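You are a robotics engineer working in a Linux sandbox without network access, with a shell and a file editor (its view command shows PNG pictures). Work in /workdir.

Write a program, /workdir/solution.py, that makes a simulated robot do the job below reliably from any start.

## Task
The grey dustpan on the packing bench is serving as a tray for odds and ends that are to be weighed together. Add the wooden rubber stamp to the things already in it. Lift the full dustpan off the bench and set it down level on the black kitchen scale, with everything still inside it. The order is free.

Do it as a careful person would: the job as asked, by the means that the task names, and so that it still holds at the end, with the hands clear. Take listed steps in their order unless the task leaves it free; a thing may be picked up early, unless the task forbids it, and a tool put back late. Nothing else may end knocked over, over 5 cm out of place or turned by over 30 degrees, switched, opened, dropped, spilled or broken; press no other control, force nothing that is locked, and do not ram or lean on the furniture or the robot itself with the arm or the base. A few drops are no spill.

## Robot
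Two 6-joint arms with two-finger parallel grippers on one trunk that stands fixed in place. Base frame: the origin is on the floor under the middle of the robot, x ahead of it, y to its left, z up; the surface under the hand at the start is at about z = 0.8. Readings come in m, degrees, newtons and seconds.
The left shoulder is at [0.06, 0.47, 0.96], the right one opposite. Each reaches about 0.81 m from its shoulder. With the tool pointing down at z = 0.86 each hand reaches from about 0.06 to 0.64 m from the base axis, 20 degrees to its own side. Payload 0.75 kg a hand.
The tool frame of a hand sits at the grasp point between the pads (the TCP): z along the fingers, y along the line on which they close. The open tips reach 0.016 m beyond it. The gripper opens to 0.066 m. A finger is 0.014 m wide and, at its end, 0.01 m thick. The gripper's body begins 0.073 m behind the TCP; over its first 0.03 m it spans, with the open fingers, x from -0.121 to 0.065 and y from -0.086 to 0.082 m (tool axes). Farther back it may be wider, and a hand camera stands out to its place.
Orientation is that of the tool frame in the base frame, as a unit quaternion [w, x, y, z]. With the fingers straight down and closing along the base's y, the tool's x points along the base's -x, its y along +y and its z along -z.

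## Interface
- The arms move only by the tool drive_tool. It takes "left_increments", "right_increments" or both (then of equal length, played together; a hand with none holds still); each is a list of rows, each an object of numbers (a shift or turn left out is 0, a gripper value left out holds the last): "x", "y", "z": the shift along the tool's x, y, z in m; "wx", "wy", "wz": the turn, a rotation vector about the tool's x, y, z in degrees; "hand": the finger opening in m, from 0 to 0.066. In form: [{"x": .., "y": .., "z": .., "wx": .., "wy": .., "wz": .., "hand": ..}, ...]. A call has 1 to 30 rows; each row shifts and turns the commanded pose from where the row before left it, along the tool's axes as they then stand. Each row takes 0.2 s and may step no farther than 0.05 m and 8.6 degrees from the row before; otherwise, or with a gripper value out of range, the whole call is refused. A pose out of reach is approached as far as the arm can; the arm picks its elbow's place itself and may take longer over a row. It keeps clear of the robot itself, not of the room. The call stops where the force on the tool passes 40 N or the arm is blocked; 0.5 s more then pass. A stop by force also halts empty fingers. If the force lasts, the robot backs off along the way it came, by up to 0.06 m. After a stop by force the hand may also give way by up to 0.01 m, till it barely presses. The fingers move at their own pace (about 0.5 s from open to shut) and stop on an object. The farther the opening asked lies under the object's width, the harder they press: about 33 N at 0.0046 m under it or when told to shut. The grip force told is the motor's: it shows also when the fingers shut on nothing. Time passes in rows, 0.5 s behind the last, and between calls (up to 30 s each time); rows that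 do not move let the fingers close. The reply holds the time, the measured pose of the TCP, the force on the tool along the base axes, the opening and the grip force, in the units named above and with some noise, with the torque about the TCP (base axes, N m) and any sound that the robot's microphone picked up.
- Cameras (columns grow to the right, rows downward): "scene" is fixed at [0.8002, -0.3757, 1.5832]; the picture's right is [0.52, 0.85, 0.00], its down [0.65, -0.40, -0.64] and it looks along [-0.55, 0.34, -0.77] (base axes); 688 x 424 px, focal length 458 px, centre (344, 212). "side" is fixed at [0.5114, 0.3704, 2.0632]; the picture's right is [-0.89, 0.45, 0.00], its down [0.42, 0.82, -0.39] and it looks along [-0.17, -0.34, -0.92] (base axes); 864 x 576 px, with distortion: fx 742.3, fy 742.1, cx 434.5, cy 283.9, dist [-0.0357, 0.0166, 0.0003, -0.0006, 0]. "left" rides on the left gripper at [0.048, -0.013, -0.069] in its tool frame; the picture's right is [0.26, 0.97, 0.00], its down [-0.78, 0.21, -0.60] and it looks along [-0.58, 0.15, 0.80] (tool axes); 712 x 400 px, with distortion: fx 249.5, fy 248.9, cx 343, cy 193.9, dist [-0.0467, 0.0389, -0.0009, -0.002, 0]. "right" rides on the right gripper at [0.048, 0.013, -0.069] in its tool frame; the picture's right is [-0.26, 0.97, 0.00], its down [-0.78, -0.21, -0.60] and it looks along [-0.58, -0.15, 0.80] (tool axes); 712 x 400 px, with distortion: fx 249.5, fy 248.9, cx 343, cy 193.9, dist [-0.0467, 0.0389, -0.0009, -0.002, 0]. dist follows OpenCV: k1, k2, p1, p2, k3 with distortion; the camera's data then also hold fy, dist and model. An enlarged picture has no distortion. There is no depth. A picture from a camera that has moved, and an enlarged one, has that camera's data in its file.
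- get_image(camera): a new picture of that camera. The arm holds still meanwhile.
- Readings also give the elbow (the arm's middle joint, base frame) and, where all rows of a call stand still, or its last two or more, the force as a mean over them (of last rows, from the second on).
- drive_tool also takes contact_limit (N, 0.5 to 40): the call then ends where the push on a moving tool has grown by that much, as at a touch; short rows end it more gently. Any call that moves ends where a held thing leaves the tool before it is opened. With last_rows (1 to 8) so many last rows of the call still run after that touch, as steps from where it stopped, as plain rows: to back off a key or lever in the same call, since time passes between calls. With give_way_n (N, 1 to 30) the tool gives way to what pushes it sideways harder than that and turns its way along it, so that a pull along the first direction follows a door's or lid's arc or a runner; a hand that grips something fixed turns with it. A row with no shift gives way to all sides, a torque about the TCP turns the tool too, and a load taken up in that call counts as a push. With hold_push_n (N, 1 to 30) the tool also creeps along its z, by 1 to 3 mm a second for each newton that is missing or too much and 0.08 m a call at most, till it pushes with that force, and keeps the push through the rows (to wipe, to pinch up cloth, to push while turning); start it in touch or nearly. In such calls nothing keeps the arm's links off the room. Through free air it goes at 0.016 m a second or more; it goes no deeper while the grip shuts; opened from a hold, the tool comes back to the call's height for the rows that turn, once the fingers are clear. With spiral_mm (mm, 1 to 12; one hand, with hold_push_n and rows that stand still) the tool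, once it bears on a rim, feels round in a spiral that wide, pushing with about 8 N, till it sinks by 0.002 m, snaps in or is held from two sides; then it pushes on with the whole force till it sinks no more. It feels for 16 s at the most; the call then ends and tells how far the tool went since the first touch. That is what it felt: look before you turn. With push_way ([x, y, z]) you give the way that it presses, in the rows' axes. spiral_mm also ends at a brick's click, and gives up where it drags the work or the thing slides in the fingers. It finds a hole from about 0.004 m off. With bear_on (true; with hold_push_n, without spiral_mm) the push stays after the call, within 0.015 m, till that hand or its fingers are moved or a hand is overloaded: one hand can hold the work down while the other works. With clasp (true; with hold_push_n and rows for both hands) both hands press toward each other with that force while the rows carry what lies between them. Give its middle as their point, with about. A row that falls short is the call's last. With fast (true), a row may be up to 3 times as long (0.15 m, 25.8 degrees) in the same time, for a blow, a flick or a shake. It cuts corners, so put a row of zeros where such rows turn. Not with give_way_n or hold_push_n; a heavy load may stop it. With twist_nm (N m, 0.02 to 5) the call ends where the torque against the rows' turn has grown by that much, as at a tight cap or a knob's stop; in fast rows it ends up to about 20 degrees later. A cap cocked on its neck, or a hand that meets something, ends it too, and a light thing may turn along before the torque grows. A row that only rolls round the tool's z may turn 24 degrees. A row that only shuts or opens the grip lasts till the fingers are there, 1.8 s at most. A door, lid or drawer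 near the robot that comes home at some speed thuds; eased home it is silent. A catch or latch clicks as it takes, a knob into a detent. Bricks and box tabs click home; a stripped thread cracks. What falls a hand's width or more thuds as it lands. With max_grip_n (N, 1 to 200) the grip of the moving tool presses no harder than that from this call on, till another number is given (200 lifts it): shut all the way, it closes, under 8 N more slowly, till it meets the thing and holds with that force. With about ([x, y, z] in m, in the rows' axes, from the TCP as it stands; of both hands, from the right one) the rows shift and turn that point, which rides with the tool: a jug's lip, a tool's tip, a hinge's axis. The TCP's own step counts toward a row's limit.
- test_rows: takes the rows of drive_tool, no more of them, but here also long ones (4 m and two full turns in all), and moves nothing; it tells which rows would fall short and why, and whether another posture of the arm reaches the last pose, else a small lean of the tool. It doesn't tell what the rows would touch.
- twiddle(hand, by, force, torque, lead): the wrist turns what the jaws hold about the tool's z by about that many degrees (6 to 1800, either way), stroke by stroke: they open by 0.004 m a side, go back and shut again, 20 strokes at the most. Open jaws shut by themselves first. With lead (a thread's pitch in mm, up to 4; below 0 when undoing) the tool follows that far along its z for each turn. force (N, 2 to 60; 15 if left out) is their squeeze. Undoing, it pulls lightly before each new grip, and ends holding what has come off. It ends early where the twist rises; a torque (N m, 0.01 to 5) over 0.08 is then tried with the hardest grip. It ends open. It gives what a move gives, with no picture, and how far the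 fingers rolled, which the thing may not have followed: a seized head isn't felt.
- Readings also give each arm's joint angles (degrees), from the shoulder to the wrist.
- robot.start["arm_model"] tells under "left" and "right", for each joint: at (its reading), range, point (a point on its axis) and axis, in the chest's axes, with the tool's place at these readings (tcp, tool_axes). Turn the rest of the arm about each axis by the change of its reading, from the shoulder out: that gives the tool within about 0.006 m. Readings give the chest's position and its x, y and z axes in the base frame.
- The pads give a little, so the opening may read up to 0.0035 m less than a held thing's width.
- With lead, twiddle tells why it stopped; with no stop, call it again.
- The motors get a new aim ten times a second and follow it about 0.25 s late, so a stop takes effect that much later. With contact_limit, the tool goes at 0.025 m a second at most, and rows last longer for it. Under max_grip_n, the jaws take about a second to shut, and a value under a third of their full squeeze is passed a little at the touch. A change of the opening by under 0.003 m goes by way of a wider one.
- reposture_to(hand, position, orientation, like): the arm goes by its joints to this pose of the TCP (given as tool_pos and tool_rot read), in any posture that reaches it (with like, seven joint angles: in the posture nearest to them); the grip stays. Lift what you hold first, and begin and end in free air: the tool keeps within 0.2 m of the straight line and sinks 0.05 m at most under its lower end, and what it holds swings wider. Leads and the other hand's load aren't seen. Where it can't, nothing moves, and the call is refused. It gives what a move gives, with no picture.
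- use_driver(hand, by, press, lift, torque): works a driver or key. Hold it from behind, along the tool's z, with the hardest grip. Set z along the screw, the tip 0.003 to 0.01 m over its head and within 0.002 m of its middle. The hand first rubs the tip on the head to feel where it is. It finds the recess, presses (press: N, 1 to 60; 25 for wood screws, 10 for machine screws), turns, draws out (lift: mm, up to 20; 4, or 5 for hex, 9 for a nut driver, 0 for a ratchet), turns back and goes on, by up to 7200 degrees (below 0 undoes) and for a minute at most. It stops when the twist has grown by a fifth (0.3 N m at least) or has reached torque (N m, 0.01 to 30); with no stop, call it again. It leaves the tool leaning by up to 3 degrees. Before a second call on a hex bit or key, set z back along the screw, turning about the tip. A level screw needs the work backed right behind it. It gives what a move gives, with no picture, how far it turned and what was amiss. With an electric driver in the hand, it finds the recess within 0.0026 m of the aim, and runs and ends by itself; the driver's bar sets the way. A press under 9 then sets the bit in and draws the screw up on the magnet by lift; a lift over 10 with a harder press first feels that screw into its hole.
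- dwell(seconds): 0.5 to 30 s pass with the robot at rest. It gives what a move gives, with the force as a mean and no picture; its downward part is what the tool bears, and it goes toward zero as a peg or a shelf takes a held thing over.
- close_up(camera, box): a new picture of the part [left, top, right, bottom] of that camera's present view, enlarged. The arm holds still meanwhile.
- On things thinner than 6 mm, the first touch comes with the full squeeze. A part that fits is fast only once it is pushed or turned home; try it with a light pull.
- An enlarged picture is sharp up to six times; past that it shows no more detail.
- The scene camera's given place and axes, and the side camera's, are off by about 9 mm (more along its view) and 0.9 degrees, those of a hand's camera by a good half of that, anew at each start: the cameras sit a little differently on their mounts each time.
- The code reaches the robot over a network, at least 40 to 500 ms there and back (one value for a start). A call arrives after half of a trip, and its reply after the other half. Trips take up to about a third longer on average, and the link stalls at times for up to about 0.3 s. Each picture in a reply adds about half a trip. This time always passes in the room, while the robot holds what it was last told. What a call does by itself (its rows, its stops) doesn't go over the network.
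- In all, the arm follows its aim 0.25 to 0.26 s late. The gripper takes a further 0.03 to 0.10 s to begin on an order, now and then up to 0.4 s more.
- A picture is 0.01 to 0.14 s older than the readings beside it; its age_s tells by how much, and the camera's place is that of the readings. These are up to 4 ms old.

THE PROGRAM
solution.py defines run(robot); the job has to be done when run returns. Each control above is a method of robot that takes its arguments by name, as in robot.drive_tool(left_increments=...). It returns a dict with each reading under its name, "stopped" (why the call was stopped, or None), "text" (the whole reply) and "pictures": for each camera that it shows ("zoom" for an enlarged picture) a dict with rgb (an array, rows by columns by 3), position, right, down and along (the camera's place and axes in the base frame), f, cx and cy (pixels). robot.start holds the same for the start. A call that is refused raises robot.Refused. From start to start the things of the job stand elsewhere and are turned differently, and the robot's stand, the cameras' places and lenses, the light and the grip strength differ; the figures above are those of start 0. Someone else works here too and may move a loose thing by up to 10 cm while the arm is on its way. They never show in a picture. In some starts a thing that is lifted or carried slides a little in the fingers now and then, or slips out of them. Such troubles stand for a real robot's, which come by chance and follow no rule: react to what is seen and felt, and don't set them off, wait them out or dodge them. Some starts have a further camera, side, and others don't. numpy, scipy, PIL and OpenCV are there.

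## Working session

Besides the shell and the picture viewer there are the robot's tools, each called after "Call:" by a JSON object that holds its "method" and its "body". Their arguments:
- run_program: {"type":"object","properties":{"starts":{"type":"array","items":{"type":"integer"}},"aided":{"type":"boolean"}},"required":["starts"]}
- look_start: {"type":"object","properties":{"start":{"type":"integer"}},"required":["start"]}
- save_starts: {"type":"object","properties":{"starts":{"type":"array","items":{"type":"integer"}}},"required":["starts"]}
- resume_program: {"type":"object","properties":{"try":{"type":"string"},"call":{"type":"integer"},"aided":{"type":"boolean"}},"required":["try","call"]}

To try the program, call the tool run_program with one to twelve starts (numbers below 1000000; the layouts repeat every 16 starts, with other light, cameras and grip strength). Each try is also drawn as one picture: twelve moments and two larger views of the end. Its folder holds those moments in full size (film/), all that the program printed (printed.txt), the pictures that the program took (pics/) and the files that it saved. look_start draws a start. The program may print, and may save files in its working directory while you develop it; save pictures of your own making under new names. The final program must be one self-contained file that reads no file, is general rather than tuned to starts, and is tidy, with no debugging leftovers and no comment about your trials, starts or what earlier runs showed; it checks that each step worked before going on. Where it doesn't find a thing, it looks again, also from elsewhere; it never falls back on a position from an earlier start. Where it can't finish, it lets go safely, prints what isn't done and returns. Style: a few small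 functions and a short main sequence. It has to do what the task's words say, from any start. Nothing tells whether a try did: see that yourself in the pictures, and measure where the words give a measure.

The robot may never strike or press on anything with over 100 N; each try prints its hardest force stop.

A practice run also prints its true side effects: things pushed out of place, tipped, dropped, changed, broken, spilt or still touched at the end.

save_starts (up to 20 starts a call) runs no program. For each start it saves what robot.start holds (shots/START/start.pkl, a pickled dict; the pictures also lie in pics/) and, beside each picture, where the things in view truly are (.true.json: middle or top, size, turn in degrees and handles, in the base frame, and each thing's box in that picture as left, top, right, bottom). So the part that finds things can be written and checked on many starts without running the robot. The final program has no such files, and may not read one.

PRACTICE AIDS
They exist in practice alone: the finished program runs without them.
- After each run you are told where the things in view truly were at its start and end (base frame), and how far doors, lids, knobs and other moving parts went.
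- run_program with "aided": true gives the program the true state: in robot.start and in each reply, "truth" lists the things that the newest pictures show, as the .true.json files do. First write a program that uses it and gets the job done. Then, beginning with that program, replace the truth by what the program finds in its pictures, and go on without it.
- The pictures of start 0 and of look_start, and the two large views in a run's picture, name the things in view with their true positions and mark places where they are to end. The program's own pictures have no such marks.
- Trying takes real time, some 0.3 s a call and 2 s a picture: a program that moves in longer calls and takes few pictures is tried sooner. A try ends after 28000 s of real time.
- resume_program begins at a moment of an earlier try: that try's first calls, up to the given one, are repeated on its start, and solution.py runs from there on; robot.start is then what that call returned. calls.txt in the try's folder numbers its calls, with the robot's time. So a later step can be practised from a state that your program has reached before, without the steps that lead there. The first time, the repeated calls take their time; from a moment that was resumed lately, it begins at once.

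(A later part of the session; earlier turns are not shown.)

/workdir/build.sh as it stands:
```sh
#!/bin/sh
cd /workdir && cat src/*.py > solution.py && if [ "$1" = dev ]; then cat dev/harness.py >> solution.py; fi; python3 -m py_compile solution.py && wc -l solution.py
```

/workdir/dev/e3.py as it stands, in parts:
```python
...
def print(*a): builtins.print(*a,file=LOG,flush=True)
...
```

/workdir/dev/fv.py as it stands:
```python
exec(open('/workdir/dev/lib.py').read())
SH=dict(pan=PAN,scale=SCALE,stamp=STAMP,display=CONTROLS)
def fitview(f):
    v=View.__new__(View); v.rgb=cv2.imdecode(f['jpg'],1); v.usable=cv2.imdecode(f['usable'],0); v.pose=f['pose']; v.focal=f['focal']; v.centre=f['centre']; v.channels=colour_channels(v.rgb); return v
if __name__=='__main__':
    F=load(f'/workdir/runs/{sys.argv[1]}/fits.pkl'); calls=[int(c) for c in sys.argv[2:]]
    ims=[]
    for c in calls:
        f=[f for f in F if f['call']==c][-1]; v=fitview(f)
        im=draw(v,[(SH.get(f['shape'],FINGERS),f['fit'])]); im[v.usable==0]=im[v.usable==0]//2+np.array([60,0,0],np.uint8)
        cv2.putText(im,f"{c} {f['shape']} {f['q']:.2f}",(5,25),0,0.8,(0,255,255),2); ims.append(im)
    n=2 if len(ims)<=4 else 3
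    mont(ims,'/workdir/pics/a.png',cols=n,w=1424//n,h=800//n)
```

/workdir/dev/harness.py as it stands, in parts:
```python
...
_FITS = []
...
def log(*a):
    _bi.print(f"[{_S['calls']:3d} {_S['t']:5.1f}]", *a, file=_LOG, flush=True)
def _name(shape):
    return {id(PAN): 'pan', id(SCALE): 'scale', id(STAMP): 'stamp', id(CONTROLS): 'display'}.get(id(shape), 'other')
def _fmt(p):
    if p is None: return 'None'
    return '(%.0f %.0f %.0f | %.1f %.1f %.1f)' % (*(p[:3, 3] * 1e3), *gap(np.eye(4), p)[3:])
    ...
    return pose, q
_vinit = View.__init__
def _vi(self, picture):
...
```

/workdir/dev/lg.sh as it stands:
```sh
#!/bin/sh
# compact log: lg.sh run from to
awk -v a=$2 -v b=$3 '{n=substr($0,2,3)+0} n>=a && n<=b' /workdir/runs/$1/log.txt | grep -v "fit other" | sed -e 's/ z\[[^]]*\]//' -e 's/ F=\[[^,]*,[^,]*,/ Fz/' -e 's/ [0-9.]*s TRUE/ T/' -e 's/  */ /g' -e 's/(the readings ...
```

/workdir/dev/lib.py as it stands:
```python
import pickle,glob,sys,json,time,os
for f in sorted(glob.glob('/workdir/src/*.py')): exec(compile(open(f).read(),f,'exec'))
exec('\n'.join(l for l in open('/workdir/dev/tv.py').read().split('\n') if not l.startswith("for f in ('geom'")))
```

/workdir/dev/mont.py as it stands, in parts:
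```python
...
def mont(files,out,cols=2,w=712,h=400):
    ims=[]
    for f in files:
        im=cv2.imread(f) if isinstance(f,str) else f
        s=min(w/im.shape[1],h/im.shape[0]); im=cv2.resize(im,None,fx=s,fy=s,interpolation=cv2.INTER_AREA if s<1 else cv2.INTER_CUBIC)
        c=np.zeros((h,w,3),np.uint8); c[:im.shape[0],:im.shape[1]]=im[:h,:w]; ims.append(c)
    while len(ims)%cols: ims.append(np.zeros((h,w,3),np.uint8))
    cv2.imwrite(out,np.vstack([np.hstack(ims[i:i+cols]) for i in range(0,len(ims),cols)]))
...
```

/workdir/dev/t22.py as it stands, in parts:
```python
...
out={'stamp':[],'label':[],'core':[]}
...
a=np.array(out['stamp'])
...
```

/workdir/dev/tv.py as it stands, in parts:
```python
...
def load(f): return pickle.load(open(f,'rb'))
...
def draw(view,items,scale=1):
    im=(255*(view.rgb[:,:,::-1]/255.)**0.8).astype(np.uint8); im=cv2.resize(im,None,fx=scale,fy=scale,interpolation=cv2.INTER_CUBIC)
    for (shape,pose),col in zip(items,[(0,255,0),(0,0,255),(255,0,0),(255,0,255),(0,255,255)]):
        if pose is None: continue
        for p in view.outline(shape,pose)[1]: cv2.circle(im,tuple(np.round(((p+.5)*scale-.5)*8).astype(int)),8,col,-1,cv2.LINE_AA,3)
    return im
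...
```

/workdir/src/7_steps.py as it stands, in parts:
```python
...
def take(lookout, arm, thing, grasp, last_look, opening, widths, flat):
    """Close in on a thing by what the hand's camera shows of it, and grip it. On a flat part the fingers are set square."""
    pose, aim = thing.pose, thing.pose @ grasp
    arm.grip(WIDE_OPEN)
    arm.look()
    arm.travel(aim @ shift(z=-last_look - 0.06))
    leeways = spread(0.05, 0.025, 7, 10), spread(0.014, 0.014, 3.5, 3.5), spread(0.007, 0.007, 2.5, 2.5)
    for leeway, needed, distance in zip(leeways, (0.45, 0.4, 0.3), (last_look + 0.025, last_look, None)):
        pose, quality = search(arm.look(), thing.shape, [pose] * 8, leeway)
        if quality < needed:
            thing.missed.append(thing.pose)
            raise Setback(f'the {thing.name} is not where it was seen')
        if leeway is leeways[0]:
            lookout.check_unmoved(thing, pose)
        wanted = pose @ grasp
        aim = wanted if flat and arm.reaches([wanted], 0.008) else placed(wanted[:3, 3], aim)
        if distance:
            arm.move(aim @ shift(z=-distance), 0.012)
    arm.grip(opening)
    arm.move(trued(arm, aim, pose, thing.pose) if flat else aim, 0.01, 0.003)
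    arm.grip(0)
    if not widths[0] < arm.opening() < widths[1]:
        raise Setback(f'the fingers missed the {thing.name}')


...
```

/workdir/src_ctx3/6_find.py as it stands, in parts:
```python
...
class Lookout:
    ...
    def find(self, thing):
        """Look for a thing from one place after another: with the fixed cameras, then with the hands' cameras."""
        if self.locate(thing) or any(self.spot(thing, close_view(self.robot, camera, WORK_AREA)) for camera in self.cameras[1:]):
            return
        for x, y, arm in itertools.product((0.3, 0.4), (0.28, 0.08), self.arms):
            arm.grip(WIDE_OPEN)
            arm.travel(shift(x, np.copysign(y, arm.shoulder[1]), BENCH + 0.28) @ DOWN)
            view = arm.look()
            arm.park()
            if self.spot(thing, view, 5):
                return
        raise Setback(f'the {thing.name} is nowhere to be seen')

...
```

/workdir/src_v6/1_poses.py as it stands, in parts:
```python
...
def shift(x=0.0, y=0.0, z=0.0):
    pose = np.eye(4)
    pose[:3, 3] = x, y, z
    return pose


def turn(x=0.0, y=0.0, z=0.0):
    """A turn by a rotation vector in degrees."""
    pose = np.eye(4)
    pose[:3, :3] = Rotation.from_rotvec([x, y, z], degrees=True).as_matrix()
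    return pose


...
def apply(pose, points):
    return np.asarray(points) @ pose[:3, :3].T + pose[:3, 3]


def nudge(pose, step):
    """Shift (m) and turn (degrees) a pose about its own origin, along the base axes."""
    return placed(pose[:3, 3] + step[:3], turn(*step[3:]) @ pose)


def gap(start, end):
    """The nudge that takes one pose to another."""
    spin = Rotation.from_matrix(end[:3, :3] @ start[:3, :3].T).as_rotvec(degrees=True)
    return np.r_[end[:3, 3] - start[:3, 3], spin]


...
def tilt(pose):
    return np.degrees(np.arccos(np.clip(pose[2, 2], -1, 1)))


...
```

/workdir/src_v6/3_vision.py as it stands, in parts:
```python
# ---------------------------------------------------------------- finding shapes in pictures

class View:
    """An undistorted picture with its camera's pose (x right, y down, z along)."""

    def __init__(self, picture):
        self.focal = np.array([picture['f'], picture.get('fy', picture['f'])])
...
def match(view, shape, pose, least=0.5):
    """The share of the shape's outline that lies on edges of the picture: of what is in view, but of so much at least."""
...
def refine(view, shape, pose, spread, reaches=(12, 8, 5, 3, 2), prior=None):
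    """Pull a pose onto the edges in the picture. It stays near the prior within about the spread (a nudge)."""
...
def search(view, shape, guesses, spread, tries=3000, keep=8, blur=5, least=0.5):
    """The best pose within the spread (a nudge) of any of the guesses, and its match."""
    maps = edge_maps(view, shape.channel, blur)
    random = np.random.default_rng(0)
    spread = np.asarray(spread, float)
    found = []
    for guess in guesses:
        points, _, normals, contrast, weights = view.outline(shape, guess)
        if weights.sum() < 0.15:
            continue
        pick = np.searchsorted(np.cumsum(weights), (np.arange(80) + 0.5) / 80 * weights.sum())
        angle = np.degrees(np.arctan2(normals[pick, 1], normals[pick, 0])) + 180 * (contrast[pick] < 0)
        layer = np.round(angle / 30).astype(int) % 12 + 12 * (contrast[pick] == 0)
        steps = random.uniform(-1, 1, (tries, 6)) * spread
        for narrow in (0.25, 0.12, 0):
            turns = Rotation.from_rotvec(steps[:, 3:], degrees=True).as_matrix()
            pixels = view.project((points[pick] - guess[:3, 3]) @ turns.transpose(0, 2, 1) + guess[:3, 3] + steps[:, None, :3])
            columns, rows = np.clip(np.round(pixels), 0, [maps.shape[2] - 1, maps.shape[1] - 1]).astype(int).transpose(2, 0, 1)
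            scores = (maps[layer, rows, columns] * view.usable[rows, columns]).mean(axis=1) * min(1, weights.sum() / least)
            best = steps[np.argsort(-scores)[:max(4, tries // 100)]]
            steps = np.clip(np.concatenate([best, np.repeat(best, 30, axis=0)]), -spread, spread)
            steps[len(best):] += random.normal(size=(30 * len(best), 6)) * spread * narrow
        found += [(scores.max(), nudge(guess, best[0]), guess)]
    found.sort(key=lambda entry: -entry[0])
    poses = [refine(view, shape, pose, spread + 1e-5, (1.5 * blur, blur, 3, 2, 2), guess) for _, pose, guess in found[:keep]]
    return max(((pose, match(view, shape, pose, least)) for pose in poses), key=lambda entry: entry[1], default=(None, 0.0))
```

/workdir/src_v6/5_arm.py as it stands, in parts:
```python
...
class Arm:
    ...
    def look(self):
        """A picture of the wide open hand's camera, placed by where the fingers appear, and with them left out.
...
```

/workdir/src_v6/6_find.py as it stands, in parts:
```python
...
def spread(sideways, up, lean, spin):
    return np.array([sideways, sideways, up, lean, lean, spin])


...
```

View /workdir/pics/a.png

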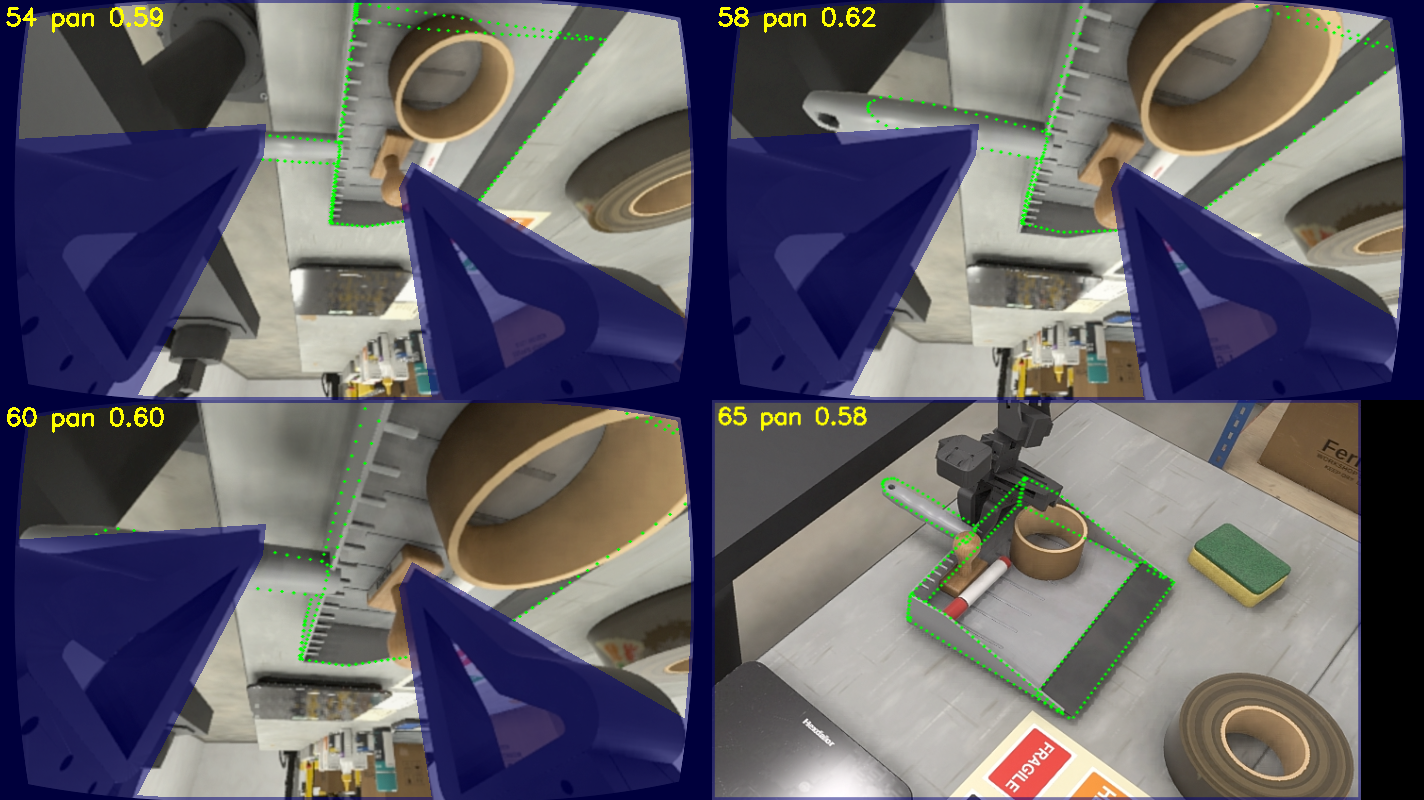

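```bash
cd /workdir; cat > dev/t63.py <<'E'
exec(open('/workdir/dev/fv.py').read().split("if __name__")[0])
def fm(p): return '(%.0f %.0f %.0f | %.1f %.1f %.1f)' % (*(p[:3, 3] * 1e3), *gap(np.eye(4), p)[3:])
F=load(f'/workdir/runs/{sys.argv[1]}/fits.pkl'); rng=np.random.default_rng(1); ims=[]
for c in map(int,sys.argv[2:]):
    f=[f for f in F if f['call']==c and f['shape']=='pan'][-1]; v=fitview(f); R=[]
    for k in range(150):
        g=nudge(shift(0.455,0.18,0.797)@turn(z=4),rng.uniform(-1,1,6)*spread(0.015,0.015,5,6))
        p=refine(v,PAN,g,spread(0.03,0.03,8,10),(12,8,5,3,2,2)); R.append((match(v,PAN,p),p))
    R.sort(key=lambda r:-r[0]); K=[]
    for q,p in R:
        if all(np.any(np.abs(gap(p,o))>spread(0.005,0.005,2,2)) for _,o in K): K.append((q,p))
    print(c,'run',fm(f['fit']),round(f['q'],2))
    for q,p in K[:5]: print('   ',round(q,3),fm(p),'aim',(apply(p,[-0.0807,0.04,0.028])*1e3).round())
    ims.append(draw(v,[(PAN,K[0][1])]))
mont(ims,'/workdir/pics/a.png',cols=2,w=712,h=400)
E
python3 dev/t63.py 042_start2052 54 58 60
```

```text
54 run (457 162 786 | -4.3 0.2 9.0) 0.59
    0.684 (451 178 794 | -4.9 2.4 9.0) aim [366. 208. 823.]
    0.675 (454 186 772 | -2.5 -4.3 10.3) aim [366. 212. 793.]
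    0.67 (449 197 782 | -3.0 -1.1 9.8) aim [362. 224. 807.]
    0.65 (455 180 770 | -2.9 -5.6 9.7) aim [366. 207. 788.]
    0.638 (452 172 790 | -4.7 0.5 9.2) aim [366. 200. 816.]
58 run (461 162 779 | -4.6 -1.6 9.7) 0.62
    0.749 (448 192 797 | -4.6 4.7 9.5) aim [364. 221. 829.]
    0.668 (451 178 793 | -3.3 3.1 11.0) aim [366. 204. 824.]
    0.656 (454 169 790 | -2.8 2.1 11.3) aim [368. 194. 819.]
    0.655 (455 185 792 | -5.4 4.0 9.0) aim [371. 215. 822.]
    0.645 (453 196 796 | -4.6 6.2 9.3) aim [370. 225. 830.]
60 run (458 169 786 | -6.9 0.6 9.5) 0.6
    0.694 (450 195 795 | -5.5 4.7 9.8) aim [366. 224. 827.]
    0.671 (452 186 792 | -6.3 2.9 9.9) aim [367. 215. 820.]
    0.605 (445 198 796 | -5.4 3.9 12.0) aim [359. 223. 827.]
    0.581 (450 200 791 | -9.0 2.7 9.3) aim [365. 230. 817.]
    0.577 (459 170 787 | -5.5 1.5 12.1) aim [372. 195. 814.]
```

View /workdir/pics/a.png

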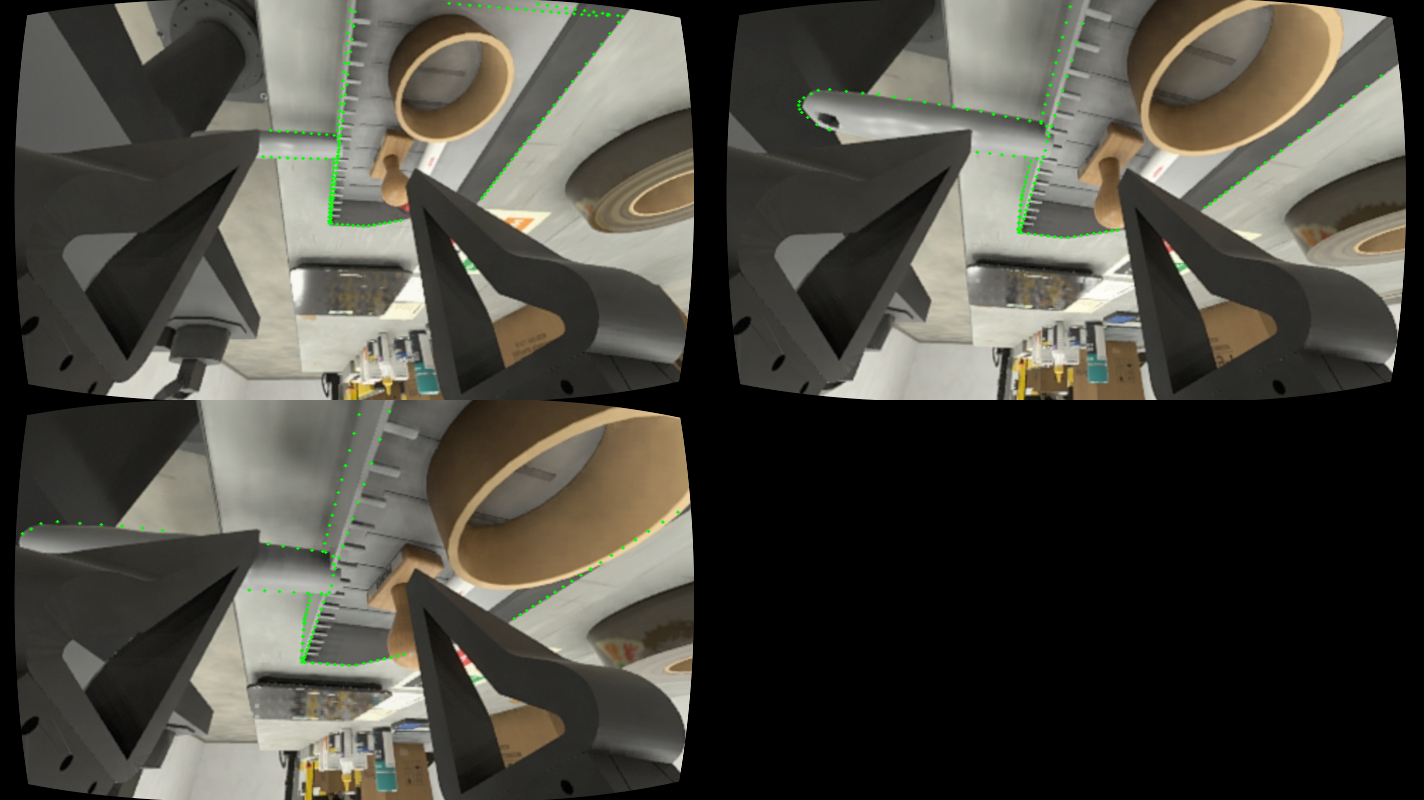

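```bash
cd /workdir
cat > dev/t64.py <<'E'
# reference fits for the hand's looks at the pan
exec(open('/workdir/dev/fv.py').read().split("if __name__")[0])
from multiprocessing import Pool
def takes(shape):
    T=[]
    for d in sorted(glob.glob('/workdir/runs/0[2-9]*/fits.pkl')):
        name=d.split('/')[-2]
        if name<'021': continue
        H=[f for f in load(d) if f['shape']==shape and f['tag'] in('left','right') and f['guess'] is not None]
        for i in range(len(H)-2):
            if [round(f['spread'][0],3) for f in H[i:i+3]]==[0.05,0.014,0.007]: T.append((name,H[i:i+3]))
    return T
def ref(t):
    name,H=t; rng=np.random.default_rng(0); out=[]
    f=H[1]; v=fitview(f); R=[(f['q'],f['fit'])]
    for n,leeway in ((70,spread(0.025,0.018,6,4)),(25,spread(0.01,0.008,3,2))):
        c=max(R,key=lambda r:r[0])[1]
        for k in range(n):
            p=refine(v,PAN,nudge(c,rng.uniform(-1,1,6)*leeway),spread(0.03,0.03,8,10),(12,8,5,3,2,2)); R.append((match(v,PAN,p),p))
    return max(R,key=lambda r:r[0])
if __name__=='__main__':
    cv2.setNumThreads(1)
    T=takes('pan'); print(len(T))
    with Pool(2) as p: R=p.map(ref,T)
    pickle.dump((T,R),open('/workdir/dev/panref.pkl','wb'))
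    for (name,H),(q,p) in zip(T,R):
        g=[-0.0807,0.04 if H[0]['tag']=='left' else -0.04,0.028]
        d=(apply(H[1]['fit'],g)-apply(p,g))*1e3
        if norm(d)>5: print(name,H[1]['call'],H[1]['tag'],'q',[round(f['q'],2) for f in H],'ref %.2f'%q,d.round(),'ref-known',np.round(gap(H[0]['guess'],p)*[1e3,1e3,1e3,1,1,1]))
    G=np.array([gap(H[0]['guess'],p)*[1e3,1e3,1e3,1,1,1] for (n,H),(q,p) in zip(T,R)])
    print('sd',G.std(0).round(1),'max',np.abs(G).max(0).round(1))
E
time OMP_NUM_THREADS=1 python3 dev/t64.py
```

```text
139
021_start201 91 right q [0.66, 0.65, 0.65] ref 0.66 [ 1. -4.  5.] ref-known [ -2.   7. -10.  -1.  -0.   2.]
021_start207 50 left q [0.8, 0.68, 0.69] ref 0.74 [ 0. -8. -6.] ref-known [-12.  -6.   9.  -7.   2.   5.]
022_start209 90 right q [0.74, 0.67, 0.6] ref 0.68 [-1. -6.  5.] ref-known [-4. 33.  1.  3. -4. -3.]
027_start143 216 right q [0.69, 0.62, 0.64] ref 0.68 [  6.  17. -14.] ref-known [  9. -13.  -8.   0.  -1.  -5.]
028_start307 54 left q [0.66, 0.72, 0.69] ref 0.73 [-0. -4. -5.] ref-known [18. 27. -5. -0.  1.  0.]
029_start324 123 right q [0.5, 0.58, 0.58] ref 0.68 [  6.  29. -21.] ref-known [ 15. -18.  23.  -8.   3.  -4.]
030_start321 128 right q [0.69, 0.67, 0.63] ref 0.68 [ 3.  6. -5.] ref-known [12. 13.  4.  3. -2. -3.]
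030_start329 87 left q [0.76, 0.76, 0.72] ref 0.77 [-2.  8.  8.] ref-known [  9. -12.  -4.  -2.  -1.   0.]
034_start2020 97 right q [0.55, 0.61, 0.6] ref 0.67 [ 1. 12. -9.] ref-known [ 20. -13.   0.   2.   3.  -5.]
035_start2003 126 right q [0.68, 0.67, 0.64] ref 0.69 [ 1.  5. -4.] ref-known [14. 30.  6.  4. -2. -4.]
042_start2052 58 left q [0.59, 0.62, 0.6] ref 0.76 [ 12. -30. -27.] ref-known [ 7. 14. -3. -5.  4. 11.]
042_start2052 102 right q [0.68, 0.67, 0.62] ref 0.67 [-0. -3.  4.] ref-known [12.  6. -1.  2.  2. -5.]
sd [13.  12.   6.2  3.   2.1  4.1] max [35.3 37.5 22.9  9.8  6.  10.7]
real	1m58.169s
user	3m39.758s
sys	0m2.471s
```

```bash
cd /workdir; cat > dev/t65.py <<'E'
exec(open('/workdir/dev/fv.py').read().split("if __name__")[0])
from multiprocessing import Pool
T,R=load('/workdir/dev/panref.pkl')
def hop(view,shape,best,leeway,tries,seed=0):
    random=np.random.default_rng(seed)
    for _ in range(tries):
        trial=refine(view,shape,nudge(best[0],random.uniform(-1,1,6)*leeway),leeway*1.5)
        best=max(best,(trial,match(view,shape,trial)),key=lambda e:e[1])
    return best
L1,L2,L3=spread(0.05,0.025,7,10),spread(0.014,0.014,3.5,3.5),spread(0.007,0.007,2.5,2.5)
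W1,W2=spread(0.05,0.025,9,12),spread(0.025,0.018,5,4)
VAR=dict(
 old=[(L1,None,0),(L2,None,0),(L3,None,0)],
 wide=[(W1,None,0),(W2,None,0),(L3,None,0)],
 hop=[(W1,W2,40),(L2,W2,60),(L3,None,0)],
 hop3=[(W1,W2,40),(L2,W2,60),(L3,L3,20)],
)
def one(a):
    i,var,seed=a; name,H=T[i]; rng=np.random.default_rng(seed*1000+i)
    pose=nudge(H[0]['guess'],rng.uniform(-1,1,6)*spread(0.008,0.003,1,1)*(seed>0)); g=[-0.0807,0.04 if H[0]['tag']=='left' else -0.04,0.028]; out=[]
    t0=time.process_time()
    for f,(lee,hl,n) in zip(H,VAR[var]):
        v=fitview(f); best=search(v,PAN,[pose]*8,lee)
        if n: best=hop(v,PAN,best,hl,n,seed)
        pose=best[0]; out.append((best[1],(apply(pose,g)-apply(R[i][1],g))*1e3))
    return out,time.process_time()-t0
if __name__=='__main__':
    cv2.setNumThreads(1)
    for var in sys.argv[2:]:
        J=[(i,var,int(sys.argv[1])) for i in range(len(T))]
        with Pool(2) as p: O=p.map(one,J)
        E=np.array([[norm(d) for q,d in o] for o,t in O]); Q=np.array([[q for q,d in o] for o,t in O])
        print(var,'time %.1f'%np.mean([t for o,t in O]),'q',Q.mean(0).round(3),'med',np.median(E,0).round(1),'>8:',(E>8).sum(0),'>12:',(E>12).sum(0),'>20:',(E>20).sum(0),flush=True)
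        for (i,_,_),(o,t) in zip(J,O):
            if max(norm(o[1][1]),norm(o[2][1]))>11: print('   ',T[i][0],T[i][1][1]['call'],'ref %.2f'%R[i][0],' '.join('%.2f%s'%(q,d.round().astype(int)) for q,d in o),flush=True)
E
time OMP_NUM_THREADS=1 timeout 570 python3 dev/t65.py 1 wide hop
```

```text
wide time 1.3 q [0.722 0.706 0.68 ] med [3.6 0.7 3. ] >8: [12  7  5] >12: [5 3 2] >20: [2 2 1]
    029_start324 123 ref 0.68 0.51[ 29  87 -62] 0.49[ 13  52 -48] 0.52[ 17  56 -50]
    030_start329 87 ref 0.77 0.76[-1  4  4] 0.77[-2  8  8] 0.72[-1  7  6]
    039_start402 108 ref 0.64 0.56[  6  14 -12] 0.60[ 2 12 -8] 0.54[ 0 10 -5]
    042_start2052 58 ref 0.76 0.62[  5 -19  -8] 0.61[ 11 -25 -24] 0.63[  7 -11 -11]
hop time 2.7 q [0.725 0.714 0.683] med [3.5 0.5 2.6] >8: [10  2  3] >12: [4 0 0] >20: [2 0 0]
real	4m52.708s
user	8m59.971s
sys	0m19.300s
```

```bash
cd /workdir; sed -i 's/^ hop3=/ simple=[(W1,W2,50),(W2,W2,50),(L3,L3,50)],\n hop3=/' dev/t65.py; (OMP_NUM_THREADS=1 python3 dev/t65.py 2 simple hop; OMP_NUM_THREADS=1 python3 dev/t65.py 3 simple) > /tmp/t65.out 2>&1; cat /tmp/t65.out
```

```text
Still running in the background as job /tmp/bash_jobs.1000/cfe1e84dcbf7 (pid 7411).
```

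```bash
cat /tmp/t65.out
```

```text
simple time 3.4 q [0.726 0.71  0.686] med [3.5 0.5 2.8] >8: [9 4 5] >12: [3 1 2] >20: [2 1 1]
    022_start209 90 ref 0.68 0.74[ 3 -8  7] 0.68[-1 -3  3] 0.60[-4 -9  8]
    029_start324 123 ref 0.68 0.54[ 28  87 -63] 0.53[  7  46 -40] 0.55[ 16  49 -47]
hop time 2.7 q [0.726 0.711 0.682] med [3.5 0.4 2.8] >8: [9 5 5] >12: [3 2 2] >20: [2 1 1]
    022_start209 90 ref 0.68 0.74[ 3 -8  7] 0.68[-1 -6  5] 0.60[-4 -8  8]
    029_start324 123 ref 0.68 0.54[ 28  87 -63] 0.57[  7  49 -38] 0.55[ 16  49 -45]
    030_start321 128 ref 0.68 0.69[ 5  1 -1] 0.68[ 3  9 -8] 0.63[-1  4 -4]
simple time 3.3 q [0.726 0.711 0.686] med [3.5 0.4 2.8] >8: [10  5  6] >12: [4 2 1] >20: [1 1 1]
    027_start1000 98 ref 0.68 0.73[-1 -7 11] 0.68[-3 -9  8] 0.62[ 0 -8  4]
    029_start324 123 ref 0.68 0.55[ 29  88 -64] 0.55[  7  47 -43] 0.55[ 16  50 -48]
```

```bash
cd /workdir; dev/lg.sh 029_start324 108 132 170 | grep -v "fit scale\|fit stamp" | sed -e 's/ h\[[^]]*\]//' | cut -c1-140 | tail -14; python3 - <<'E'
exec(open('/workdir/dev/fv.py').read().split("if __name__")[0])
T,R=load('/workdir/dev/panref.pkl')
i=[k for k,(n,H) in enumerate(T) if n=='029_start324' and H[1]['call']==123][0]
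H=T[i][1]; ims=[draw(fitview(H[0]),[(PAN,R[i][1])]),draw(fitview(H[1]),[(PAN,R[i][1])])]
mont(ims,'/workdir/pics/a.png',cols=2,w=600,h=337)
E
```

```text
[115 182.7] plan right tool (337 26 828 | 19.3 -19.8 87.3) -> (353 -235 852 | 19.5 -19.7 88.0) place (434 -196 824 | 0.0 0.0 -0.4) 0.0s
[116 183.6] right grip 0.066 moved=[-0.3 0.1 -1.7 -0.2 -0. 0.2] w=0.0658 g=0.0 Fz 4.8]
[119 188.9] right move (336 -34 955 | 19.3 -19.8 87.3) n=2 miss=[-0.6 0.9 0.3 -0.2 0.4 0.4] w=0.0658 g=0.0 Fz -2.9]
[120 188.9] fit pan right q=0.50 (457 88 798 | -6.2 1.0 -4.0) d[39 24 -2 -6 1 -3] T top[0.438, 0.049, 0.827] yaw -2.0 tilt 10
[121 188.9] fit pan scene q=0.67 (438 57 820 | -11.0 2.7 -1.0) d[ 2 -1 2 -1 0 0] T top[0.438, 0.049, 0.827] yaw -2.0 tilt 10
[121 188.9] fit pan scene q=0.67 (437 58 818 | -10.5 2.7 -1.1) d[0 0 0 0 0 0] T top[0.438, 0.049, 0.827] yaw -2.0 tilt 10
[122 192.8] right move (374 23 931 | 14.7 -14.5 85.0) n=1 miss=[ 0.3 4. 2.4 0.1 -0. 0.2] w=0.0658 g=0.1 Fz -4.2]
[123 192.8] fit pan right q=0.58 (441 78 807 | -7.5 -0.0 -4.0) d[-16 -9 9 -1 -1 0] T top[0.438, 0.049, 0.827] yaw -2.0 tilt 10
[125 196.3] right move (356 24 916 | 12.9 -14.3 85.3) n=2 miss=[-1.1 1. -2.2 -0.3 0.1 -0.2] w=0.0658 g=0.0 Fz 0.6]
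[126 196.3] fit pan right q=0.58 (450 88 797 | -4.4 -2.8 -4.6) d[ 9 9 -10 3 -3 0] T top[0.438, 0.049, 0.827] yaw -2.0 tilt 10
[127 198.3] right grip 0.024 moved=[-1.2 0.3 0. 0.1 -0.1 0.1] w=0.0241 g=0.1 Fz 1.4]
[130 203.4] right move (359 64 826 | 13.1 -18.9 85.0) n=3 miss=[ 2. 11.5 37. 4. -1.8 -0.3] w=0.0248 g=1.3 Fz 26.8]
[131 204.5] right grip 0 moved=[ 0.9 -1. -1.8 -0.4 0.1 -0.7] w=0.0084 g=22.0 Fz 22.4]
[131 204.5] PRINT Looking again, since the fingers missed the dustpan.
```

View /workdir/pics/a.png

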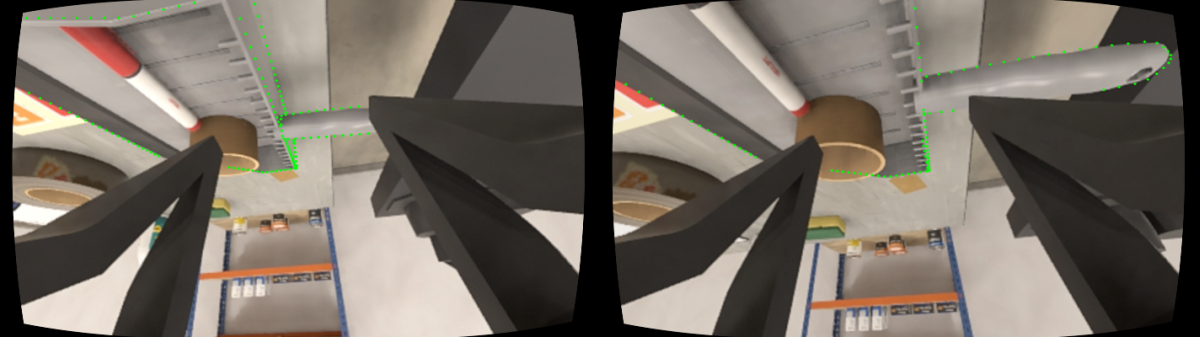

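```bash
cd /workdir; python3 - <<'E'
p='src/3_vision.py'; s=open(p).read()
s=s.replace('''# ---------------------------------------------------------------- finding shapes in pictures

class View''','''# ---------------------------------------------------------------- finding shapes in pictures

RANDOM = np.random.default_rng(0)


class View''')
s=s.replace('''    random = np.random.default_rng(0)
    spread''','''    spread''').replace('random.uniform(-1','RANDOM.uniform(-1').replace('+= random.normal','+= RANDOM.normal')
s=s.rstrip('\n')+'''


def polish(view, shape, pose, spread, tries=50):
    """The best of many fits that begin around a pose, and its match. Close up, a search may end on the wrong edges."""
    best = pose, match(view, shape, pose)
    for _ in range(tries):
        pose = refine(view, shape, nudge(best[0], RANDOM.uniform(-1, 1, 6) * spread), 1.5 * spread)
        best = max(best, (pose, match(view, shape, pose)), key=lambda entry: entry[1])
    return best


'''
open(p,'w').write(s)
p='src/7_steps.py'; s=open(p).read()
s=s.replace('''    leeways = spread(0.05, 0.025, 7, 10), spread(0.014, 0.014, 3.5, 3.5), spread(0.007, 0.007, 2.5, 2.5)
''','''    leeways = spread(0.05, 0.025, 9, 12), spread(0.025, 0.018, 5, 4), spread(0.007, 0.007, 2.5, 2.5)
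''')
s=s.replace('''        pose, quality = search(arm.look(), thing.shape, [pose] * 8, leeway)
''','''        view = arm.look()
        pose, quality = search(view, thing.shape, [pose] * 8, leeway)
        if pose is not None:
            pose, quality = polish(view, thing.shape, pose, np.minimum(leeway, leeways[1]))
''')
open(p,'w').write(s)
p='dev/harness.py'; s=open(p).read()
s=s.replace('''_vinit = View.__init__''','''_polish = polish
def polish(view, shape, pose, *a, **k):
    p, q = _polish(view, shape, pose, *a, **k); _FITS[-1].update(fit=p, q=q)
    log(f"  polish {_name(shape)} q={q:.2f} {_fmt(p)} d{np.round(gap(pose, p) * [1e3, 1e3, 1e3, 1, 1, 1], 0).astype(int)}"); return p, q
_vinit = View.__init__''')
open(p,'w').write(s)
E
cat > dev/t66.py <<'E'
exec(open('/workdir/dev/t64.py').read().split("def ref")[0])
leeways = spread(0.05, 0.025, 9, 12), spread(0.025, 0.018, 5, 4), spread(0.007, 0.007, 2.5, 2.5)
def one(t):
    name,H=t; pose=H[0]['guess']; out=[]; t0=time.process_time()
    for f,l in zip(H,leeways):
        v=fitview(f); pose,q=polish(v,STAMP,search(v,STAMP,[pose]*8,l)[0],np.minimum(l,leeways[1]))
        out.append((q,f['q'],gap(f['fit'],pose)*[1e3,1e3,1e3,1,1,1]))
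    return out,time.process_time()-t0
if __name__=='__main__':
    cv2.setNumThreads(1); T=takes('stamp')
    with Pool(2) as p: O=p.map(one,T)
    E=np.array([[norm(d[:3]) for q,q0,d in o] for o,t in O]); print(len(T),'time',np.mean([t for o,t in O]).round(1),'median',np.median(E,0).round(1),'90%',np.percentile(E,90,axis=0).round(1))
    for (n,H),(o,t),e in zip(T,O,E):
        if e[1:].max()>5: print(n,H[0]['call'],'tilt %.0f'%tilt(H[0]['guess']),' '.join('%.2f/%.2f%s'%(q,q0,d[:3].round().astype(int)) for q,q0,d in o))
E
./build.sh; time OMP_NUM_THREADS=1 python3 dev/t66.py
```

```text
1027 solution.py
104 time 3.8 median [0.2 0.1 0.1] 90% [0.7 0.3 0.6]
039_start402 45 tilt 105 0.64/0.64[0 0 0] 0.64/0.64[0 0 0] 0.66/0.62[ 3 -4 -4]
040_start422 45 tilt 90 0.50/0.51[0 0 0] 0.51/0.52[0 0 0] 0.46/0.46[ 5  0 -1]
040_start424 44 tilt 105 0.70/0.70[-1  0 -2] 0.66/0.58[  8 -34 -11] 0.67/0.40[  1 -37  -8]
040_start424 62 tilt 105 0.70/0.71[0 0 0] 0.64/0.58[  3 -32  -2] 0.69/0.40[ -7 -37  -6]
040_start424 80 tilt 105 0.70/0.70[ 0  0 -1] 0.66/0.66[-1  0 -1] 0.61/0.59[-15   0   4]
real	3m22.694s
user	6m26.430s
sys	0m9.655s
```

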